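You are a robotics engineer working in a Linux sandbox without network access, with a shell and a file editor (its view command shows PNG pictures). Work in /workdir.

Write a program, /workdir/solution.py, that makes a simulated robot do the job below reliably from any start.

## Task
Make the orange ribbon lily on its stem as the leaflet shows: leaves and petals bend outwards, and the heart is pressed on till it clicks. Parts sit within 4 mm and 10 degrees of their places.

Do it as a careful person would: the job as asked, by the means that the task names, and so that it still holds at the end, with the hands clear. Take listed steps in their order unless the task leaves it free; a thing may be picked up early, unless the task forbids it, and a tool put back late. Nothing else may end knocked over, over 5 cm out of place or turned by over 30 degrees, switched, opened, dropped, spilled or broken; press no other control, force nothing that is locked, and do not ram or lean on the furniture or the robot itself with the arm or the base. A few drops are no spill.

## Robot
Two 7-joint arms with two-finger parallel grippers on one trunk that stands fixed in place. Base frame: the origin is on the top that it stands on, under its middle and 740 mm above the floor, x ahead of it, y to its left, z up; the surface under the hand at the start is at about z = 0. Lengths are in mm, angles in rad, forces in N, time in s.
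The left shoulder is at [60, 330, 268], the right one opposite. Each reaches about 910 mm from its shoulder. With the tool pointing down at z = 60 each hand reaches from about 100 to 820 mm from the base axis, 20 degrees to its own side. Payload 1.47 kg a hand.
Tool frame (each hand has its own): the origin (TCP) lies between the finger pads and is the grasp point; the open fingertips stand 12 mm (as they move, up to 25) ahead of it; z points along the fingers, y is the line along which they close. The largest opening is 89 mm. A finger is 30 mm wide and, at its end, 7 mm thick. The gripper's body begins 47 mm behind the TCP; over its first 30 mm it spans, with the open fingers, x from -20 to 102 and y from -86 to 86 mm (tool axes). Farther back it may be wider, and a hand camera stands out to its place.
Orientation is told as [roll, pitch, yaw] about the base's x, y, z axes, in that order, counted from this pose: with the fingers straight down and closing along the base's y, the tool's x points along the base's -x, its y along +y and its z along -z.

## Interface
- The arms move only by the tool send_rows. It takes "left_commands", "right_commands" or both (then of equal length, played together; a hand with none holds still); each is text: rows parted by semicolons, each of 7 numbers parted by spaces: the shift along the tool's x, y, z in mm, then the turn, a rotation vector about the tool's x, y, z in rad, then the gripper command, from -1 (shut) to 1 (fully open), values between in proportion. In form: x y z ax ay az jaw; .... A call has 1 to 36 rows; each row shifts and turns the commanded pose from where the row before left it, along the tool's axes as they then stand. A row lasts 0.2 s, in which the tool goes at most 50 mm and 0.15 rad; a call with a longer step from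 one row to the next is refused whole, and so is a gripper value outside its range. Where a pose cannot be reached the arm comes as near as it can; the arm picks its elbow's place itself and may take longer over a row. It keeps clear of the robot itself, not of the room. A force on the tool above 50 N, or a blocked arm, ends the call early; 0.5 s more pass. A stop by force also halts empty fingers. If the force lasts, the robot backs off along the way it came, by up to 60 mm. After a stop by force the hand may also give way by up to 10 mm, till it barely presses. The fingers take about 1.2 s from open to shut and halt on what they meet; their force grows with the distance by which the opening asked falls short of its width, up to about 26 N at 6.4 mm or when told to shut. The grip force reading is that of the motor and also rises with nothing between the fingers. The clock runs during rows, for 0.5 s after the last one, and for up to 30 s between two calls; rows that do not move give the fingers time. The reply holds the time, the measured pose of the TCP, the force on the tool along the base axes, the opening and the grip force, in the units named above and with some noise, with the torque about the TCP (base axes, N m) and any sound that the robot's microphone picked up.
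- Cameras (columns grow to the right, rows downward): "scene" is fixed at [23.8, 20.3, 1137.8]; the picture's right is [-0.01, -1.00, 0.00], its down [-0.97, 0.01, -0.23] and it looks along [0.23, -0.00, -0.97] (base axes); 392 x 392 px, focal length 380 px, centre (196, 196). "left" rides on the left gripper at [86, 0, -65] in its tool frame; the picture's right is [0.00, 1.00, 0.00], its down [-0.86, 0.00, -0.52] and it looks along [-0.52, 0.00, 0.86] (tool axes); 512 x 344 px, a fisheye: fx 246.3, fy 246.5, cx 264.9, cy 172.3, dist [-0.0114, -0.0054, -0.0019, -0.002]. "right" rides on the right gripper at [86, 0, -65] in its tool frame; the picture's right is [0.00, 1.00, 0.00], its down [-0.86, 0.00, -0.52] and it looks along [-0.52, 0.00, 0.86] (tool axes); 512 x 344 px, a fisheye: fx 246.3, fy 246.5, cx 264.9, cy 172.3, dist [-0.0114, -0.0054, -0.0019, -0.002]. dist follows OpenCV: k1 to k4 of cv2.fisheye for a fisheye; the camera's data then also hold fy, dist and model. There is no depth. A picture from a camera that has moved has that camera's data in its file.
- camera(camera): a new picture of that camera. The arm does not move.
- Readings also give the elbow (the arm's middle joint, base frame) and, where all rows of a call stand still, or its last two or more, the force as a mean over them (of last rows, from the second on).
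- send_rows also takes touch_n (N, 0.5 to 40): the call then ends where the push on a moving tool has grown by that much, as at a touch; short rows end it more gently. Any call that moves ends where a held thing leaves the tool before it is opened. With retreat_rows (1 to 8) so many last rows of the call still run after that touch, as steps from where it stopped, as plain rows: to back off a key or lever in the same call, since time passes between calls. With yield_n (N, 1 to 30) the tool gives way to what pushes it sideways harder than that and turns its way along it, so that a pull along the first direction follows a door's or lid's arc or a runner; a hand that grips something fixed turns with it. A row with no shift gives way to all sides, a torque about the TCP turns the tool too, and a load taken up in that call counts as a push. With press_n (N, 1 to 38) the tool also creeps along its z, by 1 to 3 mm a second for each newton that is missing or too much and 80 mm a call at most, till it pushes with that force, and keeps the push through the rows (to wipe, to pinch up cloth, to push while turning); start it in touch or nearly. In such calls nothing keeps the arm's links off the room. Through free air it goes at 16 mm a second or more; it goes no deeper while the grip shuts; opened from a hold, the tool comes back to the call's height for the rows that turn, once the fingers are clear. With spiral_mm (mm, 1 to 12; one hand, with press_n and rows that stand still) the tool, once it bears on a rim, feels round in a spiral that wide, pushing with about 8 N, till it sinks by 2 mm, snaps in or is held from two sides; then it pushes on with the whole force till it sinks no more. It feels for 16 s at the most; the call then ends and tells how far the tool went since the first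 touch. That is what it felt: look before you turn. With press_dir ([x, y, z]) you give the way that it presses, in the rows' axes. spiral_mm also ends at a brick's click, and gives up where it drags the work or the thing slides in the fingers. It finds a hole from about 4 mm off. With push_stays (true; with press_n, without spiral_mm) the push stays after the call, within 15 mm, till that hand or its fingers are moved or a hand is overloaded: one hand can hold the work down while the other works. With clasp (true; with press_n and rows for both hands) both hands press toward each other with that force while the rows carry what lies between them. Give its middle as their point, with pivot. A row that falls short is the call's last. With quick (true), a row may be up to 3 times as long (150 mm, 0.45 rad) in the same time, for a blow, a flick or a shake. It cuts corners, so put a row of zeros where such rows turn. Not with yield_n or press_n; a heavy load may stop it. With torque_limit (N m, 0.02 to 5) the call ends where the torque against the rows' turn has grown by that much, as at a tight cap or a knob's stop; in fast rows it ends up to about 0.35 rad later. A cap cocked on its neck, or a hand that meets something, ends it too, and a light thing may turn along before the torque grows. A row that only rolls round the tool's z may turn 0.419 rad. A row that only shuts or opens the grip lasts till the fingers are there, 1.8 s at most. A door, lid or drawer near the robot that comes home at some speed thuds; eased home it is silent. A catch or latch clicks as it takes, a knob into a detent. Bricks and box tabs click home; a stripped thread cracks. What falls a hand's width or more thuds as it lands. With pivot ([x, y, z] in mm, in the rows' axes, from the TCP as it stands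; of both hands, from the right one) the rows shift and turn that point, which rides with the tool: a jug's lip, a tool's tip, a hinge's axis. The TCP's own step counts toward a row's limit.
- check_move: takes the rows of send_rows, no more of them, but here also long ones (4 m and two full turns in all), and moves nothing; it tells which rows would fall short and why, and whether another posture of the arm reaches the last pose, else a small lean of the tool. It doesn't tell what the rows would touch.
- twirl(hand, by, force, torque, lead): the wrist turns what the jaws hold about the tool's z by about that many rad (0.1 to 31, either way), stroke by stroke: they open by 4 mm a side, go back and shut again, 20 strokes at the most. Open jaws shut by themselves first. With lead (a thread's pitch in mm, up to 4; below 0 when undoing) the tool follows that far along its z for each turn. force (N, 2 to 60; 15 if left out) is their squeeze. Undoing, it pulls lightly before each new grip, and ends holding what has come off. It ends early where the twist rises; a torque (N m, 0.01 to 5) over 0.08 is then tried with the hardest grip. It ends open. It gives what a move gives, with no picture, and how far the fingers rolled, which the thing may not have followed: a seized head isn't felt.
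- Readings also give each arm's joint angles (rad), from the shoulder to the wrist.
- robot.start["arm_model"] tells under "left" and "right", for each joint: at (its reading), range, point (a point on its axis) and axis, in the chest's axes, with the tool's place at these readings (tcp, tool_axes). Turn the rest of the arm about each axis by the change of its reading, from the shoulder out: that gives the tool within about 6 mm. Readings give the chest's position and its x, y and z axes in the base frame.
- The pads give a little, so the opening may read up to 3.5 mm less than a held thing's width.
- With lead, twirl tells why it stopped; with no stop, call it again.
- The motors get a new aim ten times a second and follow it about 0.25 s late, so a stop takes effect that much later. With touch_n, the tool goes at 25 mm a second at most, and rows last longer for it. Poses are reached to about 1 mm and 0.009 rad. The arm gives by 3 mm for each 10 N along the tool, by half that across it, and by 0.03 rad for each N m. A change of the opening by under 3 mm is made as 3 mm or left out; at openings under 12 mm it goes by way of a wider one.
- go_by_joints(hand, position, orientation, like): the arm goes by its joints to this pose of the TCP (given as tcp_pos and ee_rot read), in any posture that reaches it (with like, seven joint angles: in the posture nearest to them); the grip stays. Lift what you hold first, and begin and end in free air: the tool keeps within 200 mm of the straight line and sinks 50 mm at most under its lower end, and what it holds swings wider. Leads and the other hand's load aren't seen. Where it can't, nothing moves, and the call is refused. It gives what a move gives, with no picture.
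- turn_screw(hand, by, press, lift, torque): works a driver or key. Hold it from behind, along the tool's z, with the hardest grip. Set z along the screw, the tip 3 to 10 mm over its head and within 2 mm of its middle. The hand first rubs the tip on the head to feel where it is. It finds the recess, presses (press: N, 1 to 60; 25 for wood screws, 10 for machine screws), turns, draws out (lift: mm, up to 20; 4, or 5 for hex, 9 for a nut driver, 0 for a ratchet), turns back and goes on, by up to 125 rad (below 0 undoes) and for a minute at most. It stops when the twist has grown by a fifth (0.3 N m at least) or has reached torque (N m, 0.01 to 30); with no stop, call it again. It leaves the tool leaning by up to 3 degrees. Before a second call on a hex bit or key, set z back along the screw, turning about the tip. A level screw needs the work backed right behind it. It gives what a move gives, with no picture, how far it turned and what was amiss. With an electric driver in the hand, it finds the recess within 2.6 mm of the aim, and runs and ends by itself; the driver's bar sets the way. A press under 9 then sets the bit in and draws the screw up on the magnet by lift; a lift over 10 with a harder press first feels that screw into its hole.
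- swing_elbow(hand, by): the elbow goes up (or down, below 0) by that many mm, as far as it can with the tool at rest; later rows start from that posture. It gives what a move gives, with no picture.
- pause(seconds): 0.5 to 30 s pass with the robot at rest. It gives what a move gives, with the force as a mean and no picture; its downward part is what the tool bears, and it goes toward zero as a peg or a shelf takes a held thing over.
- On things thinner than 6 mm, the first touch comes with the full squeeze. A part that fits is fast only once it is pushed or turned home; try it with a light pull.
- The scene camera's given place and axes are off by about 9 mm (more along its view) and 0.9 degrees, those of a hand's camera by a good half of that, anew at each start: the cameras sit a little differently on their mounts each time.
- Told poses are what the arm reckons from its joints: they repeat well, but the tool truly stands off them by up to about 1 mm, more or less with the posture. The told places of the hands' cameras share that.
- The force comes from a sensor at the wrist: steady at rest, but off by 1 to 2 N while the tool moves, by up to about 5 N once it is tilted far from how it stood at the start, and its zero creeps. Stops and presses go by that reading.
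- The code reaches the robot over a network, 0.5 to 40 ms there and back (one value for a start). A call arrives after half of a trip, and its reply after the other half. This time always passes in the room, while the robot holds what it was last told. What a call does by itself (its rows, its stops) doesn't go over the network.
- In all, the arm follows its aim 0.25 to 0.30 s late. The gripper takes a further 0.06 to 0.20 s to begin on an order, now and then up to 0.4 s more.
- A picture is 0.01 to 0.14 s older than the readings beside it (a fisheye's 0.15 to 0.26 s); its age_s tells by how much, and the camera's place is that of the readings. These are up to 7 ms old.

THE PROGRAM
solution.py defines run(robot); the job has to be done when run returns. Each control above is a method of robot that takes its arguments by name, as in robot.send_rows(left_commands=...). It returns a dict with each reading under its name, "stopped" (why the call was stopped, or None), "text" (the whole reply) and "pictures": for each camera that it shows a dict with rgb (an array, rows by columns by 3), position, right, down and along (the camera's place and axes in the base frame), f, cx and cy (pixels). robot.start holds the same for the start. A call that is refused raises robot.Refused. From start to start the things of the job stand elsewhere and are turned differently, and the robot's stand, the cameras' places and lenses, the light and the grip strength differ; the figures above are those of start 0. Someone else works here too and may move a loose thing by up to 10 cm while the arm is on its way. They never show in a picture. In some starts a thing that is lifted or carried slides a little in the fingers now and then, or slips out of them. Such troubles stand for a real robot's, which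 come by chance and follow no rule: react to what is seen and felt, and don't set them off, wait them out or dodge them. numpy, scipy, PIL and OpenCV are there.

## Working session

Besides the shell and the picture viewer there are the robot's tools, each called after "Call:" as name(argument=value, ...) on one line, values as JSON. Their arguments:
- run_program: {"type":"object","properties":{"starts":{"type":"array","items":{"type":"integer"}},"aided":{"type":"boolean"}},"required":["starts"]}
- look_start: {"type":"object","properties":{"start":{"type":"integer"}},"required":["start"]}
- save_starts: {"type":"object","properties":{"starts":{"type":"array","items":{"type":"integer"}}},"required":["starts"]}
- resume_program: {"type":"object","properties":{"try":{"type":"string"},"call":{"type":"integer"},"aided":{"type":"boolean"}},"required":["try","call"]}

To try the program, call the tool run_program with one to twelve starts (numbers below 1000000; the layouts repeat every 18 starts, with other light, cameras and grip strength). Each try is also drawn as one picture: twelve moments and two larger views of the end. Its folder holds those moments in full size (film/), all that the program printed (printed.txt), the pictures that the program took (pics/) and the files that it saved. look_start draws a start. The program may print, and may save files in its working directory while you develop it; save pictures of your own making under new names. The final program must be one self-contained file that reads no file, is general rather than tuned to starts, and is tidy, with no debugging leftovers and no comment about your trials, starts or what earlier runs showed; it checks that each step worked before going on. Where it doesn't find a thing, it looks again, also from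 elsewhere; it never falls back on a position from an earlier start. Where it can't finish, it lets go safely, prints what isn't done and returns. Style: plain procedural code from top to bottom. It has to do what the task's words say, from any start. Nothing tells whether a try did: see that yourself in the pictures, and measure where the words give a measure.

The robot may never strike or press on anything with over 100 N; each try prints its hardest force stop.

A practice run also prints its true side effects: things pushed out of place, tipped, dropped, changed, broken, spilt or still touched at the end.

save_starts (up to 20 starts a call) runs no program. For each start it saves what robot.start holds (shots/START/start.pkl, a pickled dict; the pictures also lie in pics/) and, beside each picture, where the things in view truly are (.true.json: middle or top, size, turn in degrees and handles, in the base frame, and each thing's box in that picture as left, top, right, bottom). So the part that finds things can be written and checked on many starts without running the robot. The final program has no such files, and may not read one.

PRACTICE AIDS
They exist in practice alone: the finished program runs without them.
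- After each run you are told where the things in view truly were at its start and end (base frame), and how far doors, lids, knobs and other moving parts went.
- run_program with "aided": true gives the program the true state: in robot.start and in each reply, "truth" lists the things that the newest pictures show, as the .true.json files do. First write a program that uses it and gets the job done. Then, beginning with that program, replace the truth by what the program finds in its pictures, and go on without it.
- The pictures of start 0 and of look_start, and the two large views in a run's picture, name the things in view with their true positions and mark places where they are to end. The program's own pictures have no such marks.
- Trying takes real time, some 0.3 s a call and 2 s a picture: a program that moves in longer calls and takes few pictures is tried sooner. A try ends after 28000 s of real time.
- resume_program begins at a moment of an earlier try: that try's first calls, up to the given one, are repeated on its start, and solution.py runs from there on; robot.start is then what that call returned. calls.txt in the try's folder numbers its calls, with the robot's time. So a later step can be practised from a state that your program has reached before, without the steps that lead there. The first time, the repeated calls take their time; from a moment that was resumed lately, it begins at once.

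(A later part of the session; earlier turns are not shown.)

```bash
cd /workdir; cat src/e_arms.py src/f_room.py src/g_motion.py src/h_sight.py
```

```text
# ---------------------------------------------------------------- the arms' joints and bulk

ARMS = {}
TRUNK, ELBOW, WRIST, GRIPPER = 7, 8, 12, 16


def read_arms(start):
    chest = np.array(start["chest position"], float)
    for hand in HANDS:
        told = start["arm_model"][hand]
        ARMS[hand] = dict(at=np.array(told["at"]), range=np.array(told["range"]), axis=unit(np.array(told["axis"])),
                          point=np.array(told["point"]) + chest,
                          tool=frame(np.array(told["tcp"]) + chest, told["tool_axes"][2], told["tool_axes"][0]))


def link_motions(hand, joints):
    """For many postures, how each link has turned and shifted since the start."""
    arm = ARMS[hand]
    R, p = np.eye(3)[None], np.zeros((1, 3))
    motions = []
    for axis, point, angle in zip(arm["axis"], arm["point"], (joints - arm["at"]).T):
        step = turn(angle[:, None] * axis)
        R, p = R @ step, p + times(R, point - step @ point)
        motions.append((R, p))
    return motions


def cone_turns(axis, a, b, cosine):
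    """Both turns about the axis after which the scalar product of a and b has this value."""
    along_a, along_b = np.sum(a * axis, -1), np.sum(b * axis, -1)
    size = np.linalg.norm(np.cross(axis, a), axis=-1) * np.linalg.norm(np.cross(axis, b), axis=-1)
    with np.errstate(invalid="ignore"):
        spread = np.arccos((cosine - along_a * along_b) / (size + 1e-12))
    middle = angle_about(axis, a, b)
    return np.concatenate([middle + spread, middle - spread])


def postures(hand, T):
    """The joint angles that put the tool at T, in closed form for a fan of angles of the last joint."""
    arm = ARMS[hand]
    a, p = arm["axis"], arm["point"]
    G = T @ inverse(arm["tool"])
    t7 = np.linspace(*arm["range"][6], 90) - arm["at"][6]
    R6 = G[:3, :3] @ turn(-t7[:, None] * a[6])
    reach = apply(G, p[6]) + R6 @ (p[4] - p[6]) - p[1]
    fore, upper = p[4] - p[3], p[1] - p[3]
    t4 = cone_turns(a[3], fore, upper, (fore @ fore + upper @ upper - np.sum(reach ** 2, 1)) / 2)
    keep = np.flatnonzero(np.isfinite(t4))
    t4, t7, R6, reach = t4[keep], t7[keep % 90], R6[keep % 90], unit(reach[keep % 90])
    if not len(keep):
        return np.zeros((0, 7))
    R4 = turn(t4[:, None] * a[3])
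    bent = unit(R4 @ fore - upper)
    normal = unit(np.cross(bent, reach))
    R3 = turn(normal * angle_about(normal, bent, reach)[:, None])
    swing = cone_turns(reach, times(R3, R4 @ a[4]), R6 @ a[5], 0.0)
    keep = np.flatnonzero(np.isfinite(swing))
    if not len(keep):
        return np.zeros((0, 7))
    rows = keep % len(t4)
    R3 = turn(reach[rows] * swing[keep, None]) @ R3[rows]
    wrist = (R3 @ R4[rows]).transpose(0, 2, 1) @ R6[rows]
    t5 = angle_about(a[4], a[5], wrist @ a[5])
    t6 = -angle_about(a[5], a[4], a[4] @ wrist)
    t2 = np.nan_to_num(cone_turns(a[1], a[2], a[0], R3 @ a[2] @ a[0]))
    R3, R2 = np.concatenate([R3, R3]), turn(t2[:, None] * a[1])
    t1 = angle_about(a[0], R2 @ a[2], R3 @ a[2])
    t3 = -angle_about(a[2], a[0] @ R2, a[0] @ R3)
    joints = np.column_stack([t1, t2, t3, np.tile(np.column_stack([t4[rows], t5, t6, t7[rows]]), (2, 1))])
    joints = (joints + arm["at"] + np.pi) % (2 * np.pi) - np.pi
    return joints[np.all((joints > arm["range"][:, 0]) & (joints < arm["range"][:, 1]), 1)]


def tool_poses(hand, joints):
    R, p = link_motions(hand, joints)[6]
    T = np.tile(np.eye(4), (len(joints), 1, 1))
    T[:, :3, :3], T[:, :3, 3] = R, p
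    return T @ ARMS[hand]["tool"]


def hand_balls(opening):
    y, tip = opening / 2, fingertip(opening)
    balls = [((0, 0, -247), 62), ((0, 0, -190), 58), ((0, 0, -135), 58), ((-45, 0, -98), 28), ((55, 0, -115), 40),
             ((91, 0, -78), 33)]
    finger = [((0, 24, -95), 45), ((3, 28, -62), 35), ((0, y + 30, tip - 66), 22), ((0, y + 10, tip - 50), 22),
              ((0, y + 5, tip - 26), 18), ((8, y + 4, tip - 8), 12), ((-8, y + 4, tip - 8), 12)]
    return balls + finger + [((x, -y, z), radius) for (x, y, z), radius in finger]


def arm_balls(hand, joints):
    """Centres and radii of balls that cover the arm from its foot to the fingertips and the load, for many postures."""
    arm = ARMS[hand]
    shoulder, upper, elbow, wrist = arm["point"][1:5]
    forearm = arm["axis"][4] * np.sign(arm["axis"][4] @ (wrist - elbow))
    rise = arm["axis"][2] * np.sign(arm["axis"][2] @ (elbow - shoulder))
    balls = [(0, shoulder * (1, 1, share), 70) for share in (0.1, 0.4, 0.7)]
    balls += [(1, shoulder + rise * along, 75) for along in (0, 90, 180, 270)] + [(2, elbow, 90)]
    balls += [(3, wrist - forearm * back, radius) for back, radius in ((300, 70), (230, 60), (160, 55), (90, 60), (0, 70))]
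    carried = hand_balls(STATE[hand]["opening"])
    if STATE[hand]["load"]:
        part, grip = STATE[hand]["load"]
        carried = hand_balls(reading(hand, "opening")) + [(p, 9) for p in apply(grip, part["shape"]["beads"])]
    balls += [(6, apply(arm["tool"], p), radius) for p, radius in carried]
    links, points, radii = map(np.array, zip(*balls))
    R, p = (np.stack(np.broadcast_arrays(*motion), 1)[:, links] for motion in zip(*link_motions(hand, joints)))
    return times(R, points) + p, radii.astype(float)


# ---------------------------------------------------------------- room to move

SOLIDS = {}
FIXED = ("stand", "pole", "camera", "left flange", "left foot", "right flange", "right foot")


def box_distance(points, low, high):
    """Distance from a box, negative inside it."""
    beyond = np.maximum(np.subtract(low, points), np.subtract(points, high))
    return np.linalg.norm(np.maximum(beyond, 0), axis=-1) + np.minimum(beyond.max(-1), 0)


def solid_distance(points, names=None):
    """Distance from the nearest solid. Solids are boxes, or upright cylinders round a box where they have a radius."""
    nearest = np.full(points.shape[:-1], np.inf)
    for name in SOLIDS if names is None else names:
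        T, low, high, radius = SOLIDS[name]
        local = apply(inverse(T), points)
        if radius:
            flat = box_distance(local[..., :2], low[:2], high[:2])
            local, low, high = np.stack([flat, local[..., 2]], -1), (-1000, low[2]), (radius, high[2])
        nearest = np.minimum(nearest, box_distance(local, low, high))
    return nearest


def set_up_room(start):
    """What is there before anything has been seen: the top, the robot's mounts, and a layer not yet looked into."""
    SOLIDS.clear()
    SOLIDS["table"] = pose(), (-2000, -2000, -100), (2000, 2000, 0), 0
    SOLIDS["stand"] = pose(), (-100, 0, 0), (0, 0, 110), 60
    SOLIDS["pole"] = pose(), (-150, -35, 0), (15, 35, 1200), 0
    SOLIDS["camera"] = pose(start["pictures"]["scene"]["position"]), (-90, -90, -40), (90, 90, 100), 0
    for hand in HANDS:
        foot = pose(ARMS[hand]["point"][1] * (1, 1, 0))
        SOLIDS[f"{hand} flange"] = foot, (0, 0, 0), (0, 0, 14), 65
        SOLIDS[f"{hand} foot"] = foot, (0, 0, 0), (0, 0, 150), 48
    SOLIDS["unknown"] = pose(), (170, -2000, 0), (2000, 2000, 200), 0


def ball_gaps(centres, radii, others, other_radii):
    """For each posture, the least gap between two sets of balls."""
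    squares = (np.sum(centres ** 2, -1)[..., None] + np.sum(others ** 2, -1)[:, None]
               - 2 * centres @ others.transpose(0, 2, 1))
    return (np.sqrt(np.maximum(squares, 0)) - radii[:, None] - other_radii).min((1, 2))


def arm_room(hand, joints, last=None, alone=False, obstacles=None):
    """For many postures, the room of the arm's balls up to a last one: to the solids, the other arm (taken as parked
    if this one is to work alone) and a tree of obstacle points, and to the arm itself."""
    centres, radii = arm_balls(hand, joints)
    others, other_radii = arm_balls(other(hand), (STATE[other(hand)]["resting"] if alone else joints_now(other(hand)))[None])
    moving = slice(TRUNK - 2, last)
    names = [name for name in SOLIDS if hand not in name and (name != "flower" or obstacles is None)]
    distance = solid_distance(centres[:, moving], names)
    if obstacles is not None:
        distance = np.minimum(distance, obstacles.query(centres[:, moving], distance_upper_bound=130)[0])
    mutual = ball_gaps(centres[:, moving], radii[moving], others, other_radii + 12)
    own = ball_gaps(centres[:, WRIST:], radii[WRIST:], centres[:, :TRUNK], radii[:TRUNK])
    return np.minimum((distance - radii[moving]).min(1), mutual), own


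def joint_slack(hand, joints):
    limits = ARMS[hand]["range"]
    return np.minimum(joints - limits[:, 0], limits[:, 1] - joints).min(1)


def resting_pose(hand):
    return pose((360, 600 * side(hand), 380), turn(Z * 0.7 * side(hand)) @ DOWN)


def resting_posture(hand):
    """The posture of a parked arm, with its elbow high and out of the other arm's way."""
    joints = postures(hand, resting_pose(hand))
    elbows = arm_balls(hand, joints)[0][:, ELBOW - 1]
    return joints[np.argmax(elbows @ (0, 0.3 * side(hand), 1) + 300 * np.minimum(joint_slack(hand, joints), 0.4))]


def good_postures(hand, T, alone=False):
    """The postures for a tool pose that keep the arm clear, with their costs, the best first."""
    joints = postures(hand, T)
    if not len(joints):
        return joints, np.zeros(0)
    slack, (room, own) = joint_slack(hand, joints), arm_room(hand, joints, GRIPPER, alone)
    centres = arm_balls(hand, joints)[0]
    across = np.maximum(0, 80 - side(hand) * centres[:, TRUNK:GRIPPER, 1]).mean(1)
    cost = (2 - centres[:, ELBOW - 1, 2] / 300 + across / 40 + 10 * np.maximum(0, 0.35 - slack)
            + np.maximum(0, 50 - own) / 15 + np.maximum(0, 40 - room) / 10 + 0.2 * np.abs(joints[:, 2])
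            + 0.5 * np.maximum(0, abs(joints[:, 4]) - 1.5) + 0.3 * np.maximum(0, np.abs(joints[:, 0]) - 1.8)
            + 4 * np.maximum(0, 0.75 - joints[:, 3]) + 5 * np.maximum(0, -0.85 - joints[:, 1]))
    order = [k for k in np.argsort(cost) if room[k] > 8 and own[k] > 15 and slack[k] > 0.08]
    return joints[order], cost[order]


# ---------------------------------------------------------------- moving the arms

STATE = {}
FULL_OPENING = 89.0


def other(hand):
    return HANDS[1 - HANDS.index(hand)]


def side(hand):
    return 1 - 2 * HANDS.index(hand)


def reading(hand, name):
    return np.array(STATE["reply"][f"{hand}_{name}"], float)


def joints_now(hand):
    return reading(hand, "joint angles")


def tcp_now(hand):
    return pose(reading(hand, "tcp_pos"), Rotation.from_euler("xyz", reading(hand, "ee_rot")).as_matrix() @ DOWN)


def tool_of(hand, tcp):
    """The frame between the finger pads, which lies a little off the told TCP."""
    return shifted(tcp @ pose(STATE[hand]["offset"]), STATE[hand]["shift"])


def tcp_of(hand, tool):
    return shifted(tool @ pose(-STATE[hand]["offset"]), -STATE[hand]["shift"])


def tool_now(hand):
    return tool_of(hand, tcp_now(hand))


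def aim(hand):
    return tool_of(hand, STATE[hand]["aim"])


def mount(hand):
    """The camera in the frame between the finger pads."""
    return pose(-STATE[hand]["offset"]) @ STATE[hand]["told mount"] @ STATE[hand]["error"]


def rows_through(hand, poses, step, angle=0.14):
    rows, here = [], STATE[hand]["aim"]
    for T in poses:
        T = tcp_of(hand, T)
        way, rotation = T[:3, 3] - here[:3, 3], turn_vector(here[:3, :3].T @ T[:3, :3])
        count = int(max(1, np.ceil(np.linalg.norm(way) / step), np.ceil(np.linalg.norm(rotation) / angle)))
        for k in range(count):
            rows.append(np.r_[way @ here[:3, :3] @ turn(rotation * k / count), rotation] / count)
        here = T
    return rows, here


def commands(hand, rows):
    jaw = 2 * STATE[hand]["opening"] / FULL_OPENING - 1
    return {f"{hand}_commands": "; ".join(" ".join(f"{value:.6f}" for value in (*row, jaw)) for row in rows)}


def reachable(hand, *poses):
    rows, _ = rows_through(hand, poses, 150, 0.5)
    return "every row" in STATE["robot"].check_move(**commands(hand, rows))["text"]


def move(hand, *poses, step=40, still=2, **options):
    """Go through the poses on straight lines and come to rest; tell whether the last one was reached."""
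    rows, end = rows_through(hand, poses, step)
    calls = [rows[first:first + 28] for first in range(0, len(rows) or 1, 28)]
    calls[-1] += [np.zeros(6)] * still
    for call in calls:
        STATE["reply"] = STATE["robot"].send_rows(**commands(hand, call), **options)
        if STATE["reply"]["stopped"]:
            break
    distance, angle = gap(tcp_now(hand), end)
    arrived = not STATE["reply"]["stopped"] and distance < 9 and angle < 4
    STATE[hand]["aim"] = end if arrived else tcp_now(hand)
    carry(hand)
    return arrived


def carry(hand):
    """Keep the known pose of a held part with the hand; one that has slipped out is somewhere underneath."""
    if STATE[hand]["load"]:
        part, grip = STATE[hand]["load"]
        part["T"] = tool_now(hand) @ grip
        if reading(hand, "opening") < 0.5:
            if DEBUG: note('   SLIPPED OUT', part['kind'], middle_of(part))
            STATE[hand]["load"] = None
            part["T"] = shifted(part["T"], (15 - middle_of(part)[2]) * Z)


def set_opening(hand, opening):
    STATE[hand]["opening"] = float(np.clip(opening, 0, FULL_OPENING))
    move(hand, still=4)


def swing(hand, T, joints):
    """Go to a pose by the joints, in a given posture."""
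    tcp = tcp_of(hand, T)
    if DEBUG: before = joints_now(hand)
    try:
        STATE["reply"] = STATE["robot"].go_by_joints(
            hand=hand, position=tcp[:3, 3].tolist(), like=joints.tolist(),
            orientation=Rotation.from_matrix(tcp[:3, :3] @ DOWN).as_euler("xyz").tolist())
    except STATE["robot"].Refused:
        if DEBUG: SWINGS.append((hand, joints_now(hand), joints, None, joints_now(other(hand))))
        return False
    if DEBUG: SWINGS.append((hand, before, joints, joints_now(hand), joints_now(other(hand))))
    arrived = gap(tcp_now(hand), tcp)[0] < 5
    STATE[hand]["aim"] = tcp if arrived else tcp_now(hand)
    carry(hand)
    return arrived


def begin(robot):
    STATE.update({"robot": robot, "reply": robot.start, "arm costs": {}, "chance": np.random.default_rng(0), "stale": False})
    read_arms(robot.start)
    set_up_room(robot.start)
    for hand in HANDS:
        STATE[hand] = dict(aim=tcp_now(hand), opening=FULL_OPENING, offset=np.zeros(3), shift=np.zeros(3), error=pose(),
                           load=None)
        STATE[hand]["told mount"] = inverse(tcp_now(hand)) @ told_camera(robot.start["pictures"][hand])
        STATE[hand]["resting"] = resting_posture(hand)


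# ---------------------------------------------------------------- taking pictures, and calibrating the cameras

def told_camera(picture):
    return frame(picture["position"], picture["along"], picture["right"])


def gripper_triangles(tool, opening, grow=0.5):
    pieces = [box(low - grow, high + grow) for low, high in gripper_boxes(opening)]
    return np.concatenate([apply(tool, V)[F] for V, F, _ in pieces])


def settle(view):
    """Work out where the camera and its gripper were, by the calibration as it stands."""
    state = STATE[view["hand"]]
    view["camera"] = shifted(view["told"] @ state["error"], state["shift"])
    view["tool"] = view["camera"] @ inverse(mount(view["hand"]))
    view["cover"] = np.concatenate([gripper_triangles(view["tool"], view["opening"])[:12 * 9], view["other gripper"]])
    rows, columns = np.indices(view["rgb"].shape[:2])
    coloured = (view["paint"][..., RED] > 0.5) | (view["paint"][..., GREEN] > 0.9)
    view["open"] = inside_picture(view, np.dstack([columns, rows])) & (coloured | ~silhouette(view, view["cover"], 2))


def look(hand):
    picture = STATE["robot"].camera(camera=hand)["pictures"][hand]
    rgb = picture["rgb"].astype(np.float32)
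    view = dict(hand=hand, rgb=rgb, paint=paints(rgb), told=told_camera(picture), slack=0.25,
                opening=reading(hand, "opening"), lens=np.r_[picture["dist"][::-1], 1],
                focal=np.array([picture["f"], picture["fy"]]), centre=np.array([picture["cx"], picture["cy"]]))
    view["other gripper"] = gripper_triangles(tool_now(other(hand)), reading(other(hand), "opening"), 1.0)
    settle(view)
    return view


def features(view):
    bright = (cv2.GaussianBlur(view["rgb"].max(2), (0, 0), 1.5) > 62).astype(np.uint8)
    square = np.ones((13, 13), np.uint8)
    mask = cv2.erode(cv2.morphologyEx(bright, cv2.MORPH_CLOSE, square), square)
    sift = cv2.SIFT_create(contrastThreshold=0.01, enable_precise_upscale=True)
    spots, codes = sift.detectAndCompute(cv2.cvtColor(view["rgb"].astype(np.uint8), cv2.COLOR_RGB2GRAY), mask)
    keep = [k for k, spot in enumerate(spots) if spot.size < 7]
    ways = rays(view, [spots[k].pt for k in keep])
    return ways, np.sqrt(codes[keep] / codes[keep].sum(1, keepdims=True))


def matched_rays(views):
    """Pairs of views, and pairs of rays of theirs that look at the same spot."""
    found = [features(view) for view in views]
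    pairs, ways = [], []
    for i, (a, codes_a) in enumerate(found):
        for j, (b, codes_b) in enumerate(found[:i]):
            alike = codes_a @ codes_b.T
            alike[np.abs(unit(np.cross(views[j]["camera"][:3, 3] - views[i]["camera"][:3, 3], a)) @ b.T) > 0.07] = 0
            second, best = np.sqrt(2 - 2 * np.clip(np.sort(alike, 1)[:, -2:].T, 0, 1))
            partner = alike.argmax(1)
            good = (best < 0.62 * second) & (best < 0.33) & (alike.argmax(0)[partner] == np.arange(len(a)))
            pairs += [(i, j)] * good.sum()
            ways.append(np.stack([a[good], b[partner[good]]], 1))
    return np.array(pairs), np.concatenate(ways)


def ray_misses(eyes, ways):
    """By how many pixels each pair of rays misses each other."""
    planes = np.cross((eyes[:, 1] - eyes[:, 0])[:, None], ways)
    return 246 * np.sum(planes[:, 0] * ways[:, 1], 1) / np.linalg.norm(planes, axis=(1, 2))


def meeting_points(eyes, ways):
    """Where pairs of rays meet; those that cross too flatly are left out."""
    base, normal = eyes[:, 1] - eyes[:, 0], np.cross(ways[:, 0], ways[:, 1])
    sine = np.sum(normal ** 2, 1)
    along = np.sum(np.cross(base, ways[:, 1]) * normal, 1) / (sine + 1e-9)
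    return (eyes[:, 0] + along[:, None] * ways[:, 0])[(sine > 0.04) & (along > 60) & (along < 900)]


def calibrate(views):
    """Find how each camera sits on its hand and how each arm stands to the other; return the spots seen in the room."""
    pairs, ways = matched_rays(views)
    cameras = np.array([view["camera"] for view in views])
    gives = np.r_[np.tile([0.03] * 3 + [15] * 3 + [2] * 3, 2), np.tile([0.001] * 3 + [0.5] * 3, len(views))]
    effect = np.zeros((len(views), 6, len(gives)))
    for k, view in enumerate(views):
        first = 9 * HANDS.index(view["hand"])
        effect[k, :, first:first + 6] = np.kron(np.eye(2), cameras[k, :3, :3])
        effect[k, 3:, first + 6:first + 9] = np.eye(3)
        effect[k, :, 18 + 6 * k:24 + 6 * k] = np.eye(6)

    def moved(changes):
        turned = times(turn(changes[..., :3].reshape(-1, 3)), ways.reshape(-1, 3))
        return cameras[pairs, :3, 3] + changes[..., 3:], turned.reshape(ways.shape)

    values = np.zeros(len(gives))
    for spread in (5, 3, 2, 1, 0.5, 0.4, 0.3, 0.3):
        changes = (effect @ values)[pairs]
        miss = ray_misses(*moved(changes))
        slopes = np.array([ray_misses(*moved(changes + nudge)) - miss for nudge in 1e-5 * np.eye(12).reshape(12, 2, 6)])
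        J = np.einsum("kn,nkp->np", slopes / 1e-5, effect[pairs].reshape(len(pairs), 12, -1))
        weight = 0.5 / (1 + (miss / spread) ** 2) ** 2 / spread ** 2
        values -= np.linalg.solve(J.T @ (J * weight[:, None]) + np.diag(gives ** -2.0),
                                  J.T @ (weight * miss) + values / gives ** 2)
    eyes, turned = moved((effect @ values)[pairs])
    good = np.abs(ray_misses(eyes, turned)) < 0.6
    for hand, found in zip(HANDS, values[:18].reshape(2, 9)):
        STATE[hand]["error"] = STATE[hand]["error"] @ pose(found[3:6], turn(found[:3]))
        STATE[hand]["shift"] = STATE[hand]["shift"] + found[6:]
    for view, change in zip(views, values[18:].reshape(-1, 6)):
        view["told"] = pose(view["told"][:3, 3] + change[3:], turn(change[:3]) @ view["told"][:3, :3])
        settle(view)
    return meeting_points(eyes[good], turned[good])


def find_fingers(hand, views):
    """Measure where the fingers truly are on the hand; they look the same in all its pictures."""
    opening = views[0]["opening"]
    shape = mesh([box(np.maximum(low, (-15, -99, -99)), high, BLACK) for low, high in gripper_boxes(opening)[:4]])
    shape["crease"][:] = False
    knuckles = gripper_triangles(pose(), opening, 1.5)[12 * 4:12 * 9]
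    fingers = dict(shape=shape, T=pose())
    own = [dict(view, camera=mount(hand), cover=knuckles, slack=0.01) for view in views]
    fit([fingers], own, (8, 6, 6, 4, 4, 3, 2, 2), [(0.01, 0.01, 0.01, 3, 3, 3)])
    STATE[hand]["offset"] = STATE[hand]["offset"] + fingers["T"][:3, 3]
    for view in views:
        settle(view)
```

```bash
cd /workdir; cat src/i_find.py src/l_survey.py
```

```text
# ---------------------------------------------------------------- finding things

THINGS = []
FREE = (20, 20, 20, 10, 10, 10)
FLAT = (0.03, 0.03, 10, 10, 10, 2)


def agreement(views, masks, points, within=520):
    """For each point, the share of the views that show it in which it lies on their mask."""
    hits, shown = np.zeros(points.shape[:-1]), np.zeros(points.shape[:-1])
    for view, mask in zip(views, masks):
        index = pixel_index(view, points)
        clear = view["open"][index] & (np.linalg.norm(points - view["camera"][:3, 3], axis=-1) < within)
        hits += clear * mask[index]
        shown += clear
    return hits / np.maximum(shown, 2)


def level_grid(height, step):
    return np.dstack(np.broadcast_arrays(np.arange(-40, 900, step)[:, None], np.arange(-900, 900, step), float(height)))


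def best_views(views, point, count):
    """The nearest views that show the point freely."""
    around = point + 12 * np.vstack([np.eye(3), -np.eye(3)])
    showing = [view for view in views if view["open"][pixel_index(view, around)].all()]
    return sorted(showing, key=lambda view: np.linalg.norm(view["camera"][:3, 3] - point))[:count]


def channels(view):
    return cv2.GaussianBlur(view["rgb"], (0, 0), 1).transpose(2, 0, 1)


def best_fit(candidates, views, reaches, give, standing=()):
    """Fit each candidate, and return the one whose edges are found best."""
    for thing in candidates:
        seen = fit([thing], [dict(view) for view in views], reaches, [give], standing)
        thing["support"], thing["merit"] = support(seen), 1.5 * seen[..., 0].sum() - 0.5 * seen[..., 1].sum()
    return max(candidates, key=lambda thing: thing["merit"])


def find_pot(views):
    """The pot, found by its soil and its rim, and turned so that its sockets and the parts on it lie on their paints."""
    grid = level_grid(42, 4)
    soil = agreement(views, [(g > r - 4) & (b < 0.8 * g) & (g < 150) for r, g, b in map(channels, views)], grid)
    clay = agreement(views, [view["paint"][..., CLAY] > 0.5 for view in views], grid)
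    radius = 4 * np.hypot(*np.mgrid[-16:17, -16:17])
    disc, rim = radius < 54, abs(radius - 59.5) < 2.5
    filled = cv2.filter2D(soil, -1, disc / disc.sum()) + cv2.filter2D(clay - soil, -1, rim / rim.sum())
    centre = grid.reshape(-1, 3)[filled.argmax()]
    views = best_views(views, centre + 20 * Z, 6)
    if len(views) < 2:
        return None
    pot = best_fit([thing_at("pot", pose(centre * (1, 1, 0)))], views, (8, 5, 3), (0.03, 0.03, 0.03, 10, 10, 2))
    sockets = np.array([(x, y, 0) for x in (-2.5, 0, 2.5) for y in (-5, 0, 5)])
    groups = [(np.vstack([sockets + p for p in ((20, 0, 52), (-20, 0, 52), (0, 8, 84), (0, -8, 84))]), GREEN)]
    seated = [dict(thing, T=inverse(the("pot")["T"]) @ thing["T"]) for thing in THINGS if thing["home"] and thing["kind"] != "pot"]
    groups += [(sample_points(thing), thing["shape"]["colour"]) for thing in seated]
    turned = np.array([pot["T"] @ spin(Z, yaw) for yaw in range(360)])
    yaw = sum(agreement(views, [view["paint"][..., paint] for view in views], np.array([apply(T, points) for T in turned])).mean(1)
              for points, paint in groups).argmax()
    seated = [dict(thing, T=turned[yaw] @ thing["T"]) for thing in seated]
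    pot = best_fit([thing_at("pot", turned[yaw] @ spin(Z, more)) for more in (-8, 0, 8)], views, (3, 2, 2, 1.5), FLAT, seated)
    return pot if pot["support"] > 0.4 else None


def find_racks(views):
    step = 3
    grid = level_grid(RACK_HEIGHT, step)
    masks = [(np.abs(r - b) < 0.17 * g) & (g > 70) & (g < 190) for r, g, b in map(channels, views)]
    wood = agreement(views, [wooden(view) for view in views], grid)
    grey = agreement(views, masks, grid) - 2 * wood
    offsets = np.dstack(np.meshgrid(*[np.arange(-195, 196, step)] * 2, 0, indexing="ij")).reshape(131, 131, 3)
    scores, yaws = [], np.arange(-45, 45, 3)
    for yaw in yaws:
        beyond = (np.abs(apply(spin(Z, -yaw), offsets)[..., :2]) - RACK_HALF).max(2)
        top, border = beyond < 0, (beyond > 8) & (beyond < 25)
        scores.append(cv2.filter2D(grey, -1, top / top.sum()) + cv2.filter2D(wood, -1, border / border.sum()))
    scores, racks = np.array(scores), []
    while len(racks) < 2 and scores.max() > 1.1:
        k, row, column = np.unravel_index(scores.argmax(), scores.shape)
        centre = grid[row, column] * (1, 1, 0)
        scores[:, np.linalg.norm(grid - centre, axis=2) < 220] = 0
        near = best_views(views, centre, 7)
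        T = best_fit([thing_at("wide rack", pose(centre) @ spin(Z, yaws[k]))], near, (8, 5, 3, 2), FLAT)["T"]
        candidates = [thing_at(kind, T @ spin(Z, yaw)) for kind in RACK_SLOTS for yaw in (0, 180)]
        racks.append(best_fit(candidates, near, (2, 1.5), FLAT))
    return racks


def wooden(view):
    r, g, b = channels(view)
    return (r > 120) & (b < 0.8 * r) & (b > 0.45 * r) & (g > 0.76 * r) & (g < 0.94 * r)


def find_furniture(views, spots):
    """Mark as solids the leaflet, which is the plane with the most spots on it, and the wall right behind it."""
    grid = level_grid(0, 10)
    wood = agreement(views, [wooden(view) for view in views], grid, 700) > 0.5
    back = grid[wood.sum(1) > 15][-1, 0, 0] + 5
    spots = spots[box_distance(spots, (300, -500, 25), (back, 500, 330)) < 0]
    trios = spots[np.random.default_rng(0).integers(len(spots), size=(200, 3))]
    normals = unit(np.cross(trios[:, 1] - trios[:, 0], trios[:, 2] - trios[:, 0]))
    on = (np.abs(np.sum((spots - trios[:, :1]) * normals[:, None], 2)) < 3) & normals.any(1)[:, None]
    printed = spots[on[on.sum(1).argmax()]]
    normal = np.linalg.svd(printed - printed.mean(0), full_matrices=False)[2][2]
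    board = frame(printed.mean(0), normal * np.sign(normal[2]), Z)
    printed = apply(inverse(board), printed)
    across = np.arange(-400, 401, 2)
    foot = apply(board, across[:, None] * Y + X * (12 - board[2, 3]) / board[2, 0])
    runs = ndimage.label(agreement(views, [~wooden(view) for view in views], foot, 700) > 0.8)[0]
    width = np.r_[across[(runs == runs[len(runs) // 2]) & (runs > 0)], np.percentile(printed[:, 1], (1, 99))]
    top = np.percentile(printed[:, 0], 99) + 35
    SOLIDS["leaflet"] = board, (-300, width.min() - 3, -250), (top, width.max() + 3, 3), 0
    SOLIDS["wall"] = pose(), (min(back, apply(board, top * X)[0] + 40), -2000, -100), (2000, 2000, 2000), 0


def find_clutter(spots):
    """Mark as solids the heaps of spots above the top that belong to nothing known."""
    spots = spots[(spots[:, 2] > 18) & (spots[:, 2] < 300) & (spots[:, 0] > -40)]
    spots = spots[solid_distance(spots, [*FIXED, "wall", "leaflet"]) > 30]
    spots = spots[cKDTree([middle_of(thing)[:2] for thing in THINGS]).query(spots[:, :2])[0] > 100]
    spots = spots[cKDTree(spots).query_ball_point(spots, 40, return_length=True) > 3]
    while len(spots):
        heap = np.linalg.norm((spots - spots[0])[:, :2], axis=1) < 120
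        SOLIDS[f"clutter {len(spots)}"] = pose(), spots[heap].min(0) * (1, 1, 0) - 55, spots[heap].max(0) + (55, 55, 35), 0
        spots = spots[~heap]


def telling_pixels(view, things):
    """The pixels that neither the gripper nor one of these known things accounts for."""
    triangles = [apply(thing["T"], thing["shape"]["V"])[thing["shape"]["F"]] for thing in things]
    for k, thing in enumerate(things):
        if thing["kind"] in RACK_SLOTS:
            normal = thing["shape"]["normal"] @ thing["T"][:3, :3].T
            facing = np.sum(normal * (view["camera"][:3, 3] - triangles[k][:, 0]), 1) > 0
            triangles[k] = split(triangles[k][facing & (np.abs(normal[:, 2]) < 0.5)], 5)
    return view["open"] & ~silhouette(view, np.concatenate([np.zeros((0, 3, 3)), *triangles]), 1)


def split(triangles, rounds):
    """Cut long triangles in two again and again, so that they follow the fisheye's bent lines."""
    for _ in range(rounds):
        longest = np.linalg.norm(triangles - np.roll(triangles, -1, 1), axis=2).argmax(1)
        a, b, c = (triangles[np.arange(len(triangles)), (longest + k) % 3] for k in range(3))
        triangles = np.concatenate([np.stack([a, (a + b) / 2, c], 1), np.stack([(a + b) / 2, b, c], 1)])
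    return triangles


def painted_cells(views, masks, low, high, size=3):
    """The middles of the cells of space within a box that lie on the masks of at least two views."""
    cells = [np.zeros(0, int)]
    for view, mask in zip(views, masks):
        ways = rays(view, np.argwhere(mask)[:, ::-1]).astype(np.float32)
        eye = view["camera"][:3, 3]
        depths = np.arange(max(60, box_distance(eye, low, high)), 520, size, dtype=np.float32)
        points = (eye + ways * depths[:, None, None]).reshape(-1, 3)
        inside = np.round(points[np.all((points > low) & (points < high), 1)] / size).astype(int) + 500
        cells.append(np.unique(np.ravel_multi_index(inside.T, (1000,) * 3)))
    cells, counts = np.unique(np.concatenate(cells), return_counts=True)
    return (np.column_stack(np.unravel_index(cells[counts > 1], (1000,) * 3)) - 500.0) * size


def coverage(shape, views, maps, centres, turns):
    """For many poses of a mesh, the area in pixels that has its paint in the pictures, less the area that hasn't."""
    spots = shape["patches"]
    points = centres[:, None] + (spots["points"] - spots["points"].mean(0)) @ turns.transpose(0, 2, 1)
    normals = spots["normal"] @ turns.transpose(0, 2, 1)
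    total = 0
    for view, image in zip(views, maps):
        sight = centres.mean(0) - view["camera"][:3, 3]
        area = (np.abs(normals @ unit(sight)) + 0.2 * np.linalg.norm(spots["normal"], axis=1)) * (view["focal"][0] / np.linalg.norm(sight)) ** 2
        total = total + np.sum(area * image[(*pixel_index(view, points), spots["paint"])], 1)
    return total


def guesses(kind, views, centre, maps, count):
    """Distinct poses of a part near a point that cover its paint in the pictures well, with their coverage."""
    shape, generator = SHAPES[kind], np.random.default_rng(0)
    turns = Rotation.random(1500 if kind in BLADES else 300, random_state=0).as_matrix()
    score = coverage(shape, views, maps[0], np.tile(centre, (len(turns), 1)), turns)
    chosen = []
    for k in np.argsort(-score)[:200]:
        if len(chosen) < 14 and all(differ(kind, turns[k], turns[j]) > 30 for j in chosen):
            chosen.append(k)
    turns, centres, rows = turns[chosen], np.tile(centre, (len(chosen), 1)), np.arange(len(chosen))
    for level, spread in ((0, 5), (0, 4), (0, 3), (1, 2), (1, 1.5), (1, 1), (1, 0.7)):
        nudges = generator.normal(0, spread, (len(chosen), 30, 6)) * (np.arange(30) > 0)[:, None]
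        centres = centres[:, None] + nudges[..., :3]
        turns = turn(0.035 * nudges[..., 3:].reshape(-1, 3)).reshape(-1, 30, 3, 3) @ turns[:, None]
        score = coverage(shape, views, maps[level], centres.reshape(-1, 3), turns.reshape(-1, 3, 3)).reshape(-1, 30)
        best = score.argmax(1)
        centres, turns, score = centres[rows, best], turns[rows, best], score[rows, best]
    chosen = []
    for k in np.argsort(-score):
        if len(chosen) < count and all(differ(kind, turns[k], turns[j]) > 25 for j in chosen):
            chosen.append(k)
    pivot = shape["patches"]["points"].mean(0)
    return [(score[k], thing_at(kind, pose(centres[k], turns[k]) @ pose(-pivot))) for k in chosen]


def differ(kind, A, B):
    """The angle in degrees between two turns of a part; for round parts only their axes count."""
    cosine = (np.trace(A.T @ B) - 1) / 2 if kind in BLADES else A[:, 2] @ B[:, 2]
    return np.degrees(np.arccos(np.clip(cosine, -1, 1)))


def mark_solids():
    """Enter the racks and the room of the flower among the solids."""
    for thing in THINGS:
        if thing["kind"] in RACK_SLOTS:
            half = np.array([*RACK_HALF, RACK_HEIGHT])
            SOLIDS[thing["kind"]] = shifted(thing["T"], -thing["T"][2, 3] * Z), -half, half, 0
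        if thing["kind"] == "pot":
            SOLIDS["flower"] = thing["T"], (0, 0, 0), (0, 0, 200), 70


def whole_flower():
    """The pot and the parts on it as one thing."""
    pot = the("pot")["T"]
    pieces = [placed(inverse(pot) @ thing["T"], [thing["shape"][name] for name in ("V", "F", "paint")])
              for thing in THINGS if thing["home"]]
    return dict(kind="flower", shape=mesh(pieces), T=pot)


def neighbours(point, *but, things=THINGS):
    return [thing for thing in things if np.linalg.norm(middle_of(thing) - point) < 260
            and not any(thing is skipped for skipped in but)]


def best_ring(ring, views, standing):
    """A ring looks much the same both ways up and at any turn, so try them all."""
    kind, flip = ring["kind"], pose(RING_HEIGHT * Z) @ spin(X, 180)
    level = pose(middle_of(ring) - RING_HEIGHT / 2 * Z)
    rings = [thing_at(kind, T @ way) for T in (ring["T"], level) for way in (pose(), flip)]
    best_fit(rings, views, (4, 3, 2), FREE, standing)
    rings = [thing_at(kind, ring["T"] @ spin(Z, 90 / RINGS[kind][1] * k)) for ring in rings for k in range(4)]
    return best_fit(rings, views[:4], (2.5, 2, 1.5), FREE, standing)


def identify(views, centre, kinds, standing):
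    """The part of one of these kinds that best explains what the pictures show near a point."""
    maps = [[], []]
    for view in views:
        image = (2 * view["paint"][..., :3] ** (1, 1, 2) - 1) * telling_pixels(view, standing)[..., None]
        scale = view["focal"][0] / np.linalg.norm(centre - view["camera"][:3, 3])
        for level, blur in zip(maps, (2.5, 0.8)):
            level.append(cv2.GaussianBlur(image + 0.4 * (blur > 1), (0, 0), blur * scale))
    ranked = sorted((guess for kind in kinds for guess in guesses(kind, views, centre, maps, 4)), key=lambda g: -g[0])
    candidates = [thing for score, thing in ranked[:6] if score > min(0.6 * ranked[0][0], ranked[0][0] - 150)]
    best = best_fit(candidates, views, (5, 3, 2, 2), FREE, standing)
    if best["kind"] in RINGS:
        best = best_ring(best, views, standing)
    return best_fit([best], views, (2, 1.5), FREE, standing)


def find_parts(views, wanted, known, low, high):
    """Those parts on the list that the views show within a box, besides the known things. The likeliest doubtful ones
    make up for those that are not shown clearly."""
    found, doubtful, wanted = [], [], list(wanted)
    telling = [telling_pixels(view, known) for view in views]
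    for paint in (RED, GREEN):
        if not any(SHAPES[kind]["colour"] == paint for kind in wanted):
            continue
        painted = [cv2.dilate(view["paint"][..., paint], np.ones((2, 2))) > 0.45 for view in views]
        sure = [(view["paint"][..., paint] > 0.55) & tells for view, tells in zip(views, telling)]
        points = painted_cells(views, sure, low, high)
        points = points[agreement(views, painted, points) > 0.6]
        points = points[solid_distance(points, [name for name in SOLIDS if name not in ("table", "unknown", "flower", *RACK_SLOTS)]) > np.clip(points[:, 2] / 2, 3, 20)]
        for _ in range(len(wanted) + 12):
            kinds = [kind for kind in dict.fromkeys(wanted) if SHAPES[kind]["colour"] == paint]
            fresh = agreement(views, [mask & tells for mask, tells in zip(painted, telling)], points)
            score = fresh - 1.5 * (1 - agreement(views, painted, points))
            points, score = points[score > 0.1], score[score > 0.1]
            if not kinds or len(points) < 6:
                break
            links = cKDTree(points).sparse_distance_matrix(cKDTree(points), 6.5, output_type="coo_matrix")
            peak = np.bincount(links.row, score[links.col] ** 3).argmax()
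            groups = connected_components(links, directed=False)[1]
            heap = (groups == groups[peak]) & (np.linalg.norm(points - points[peak], axis=1) < 50)
            centre = np.average(points[heap], 0, score[heap] ** 4)
            near = best_views(views, centre, 8)
            part = len(near) > 1 and identify(near, centre, kinds, neighbours(centre, things=known + found))
            if DEBUG: note('   heap', paint, heap.sum(), score[peak].round(2), centre, part and (part['kind'], round(part['support'], 2), round(part['merit']), middle_of(part)))
            if part and part["support"] > 0.6:
                found.append(part)
                wanted.remove(part["kind"])
                telling = [tells & telling_pixels(view, [part]) for view, tells in zip(views, telling)]
                heap &= np.linalg.norm(points - points[peak], axis=1) < 5
            elif part and part["support"] > 0.42 and part["merit"] > 70:
                doubtful.append(part)
            points = points[~heap]
    for part in sorted(doubtful, key=lambda thing: -thing["merit"]):
        if part["kind"] in wanted and all(np.linalg.norm(middle_of(part) - middle_of(thing)) > 25 for thing in known + found):
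            found.append(part)
            wanted.remove(part["kind"])
    return found


def in_slot(part):
    """Does the part stand in a rack?"""
    return part["T"][2, 2] > 0.97 and part["T"][2, 3] < 8 and solid_distance(part["T"][:3, 3], racks_known()) < -1


def racks_known():
    return [name for name in SOLIDS if name in RACK_SLOTS]


def grounded(part):
    """A part's pose set down on what it rests on, and by how much it was seen too high."""
    T = part["T"]
    if part["kind"] == "heart":
        T = frame(T[:3, 3], T[:3, 2], Z if T[2, 2] < 0.9 else X)
    points = apply(T, part["shape"]["V"])
    over_rack = solid_distance(points * (1, 1, 0), racks_known()) < -2
    above = T[2, 3] - 4 if in_slot(part) else np.min(points[:, 2] - RACK_HEIGHT * over_rack) - 0.3 * (part["kind"] in BLADES)
    above = above if abs(above) < 3 else 0.0
    return shifted(T, -above * Z), above


# ---------------------------------------------------------------- looking the table over

# Where each hand looks from: x, y towards its own side, its turn, and how steeply the camera looks down.
LOOKOUTS = ((420, 70, 0, 55), (400, 60, 170, 70), (250, 120, -10, 85), (330, 250, -90, 60), (430, 220, 45, 60),
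            (400, 330, 0, 75), (400, 360, 175, 75), (330, 430, 90, 70), (370, 600, 0, 80), (330, 600, -90, 65),
            (290, 620, 170, 75), (180, 640, 90, 80))


def survey(height, stray):
    """Pictures of the whole top from both hands; with stray, from other spots than before."""
    views = []
    for hand in HANDS:
        park(other(hand))
        for x, y, yaw, steepness in LOOKOUTS + stray * STATE["chance"].uniform(-1, 1, (len(LOOKOUTS), 4)) * (60, 50, 30, 8):
            R = turn(Z * np.radians(yaw * side(hand))) @ turn(Y * np.radians(steepness - 59)) @ DOWN
            if go(hand, pose((x, y * side(hand), height), R)):
                views.append(look(hand))
    return views


def get_bearings():
    """Calibrate the cameras and find the pot, the racks, the furniture and the parts."""
    views = survey(290, 0)
    spots = calibrate(views)
    for hand in HANDS:
        find_fingers(hand, [view for view in views if view["hand"] == hand])
    THINGS.extend([find_pot(views), *find_racks(views)])
    level = np.mean([thing["T"][2, 3] for thing in THINGS]) * Z
    for hand in HANDS:
        STATE[hand]["shift"] = STATE[hand]["shift"] - level
    for thing in THINGS:
        thing["T"] = shifted(thing["T"], -level)
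    for view in views:
        settle(view)
    find_furniture(views, spots - level)
    mark_solids()
    for part in find_parts(views, PARTS, THINGS, (0, -850, 0), (800, 850, 70)):
        THINGS.append(dict(part, T=grounded(part)[0]))
    find_clutter(spots - level)
    del SOLIDS["unknown"]
```

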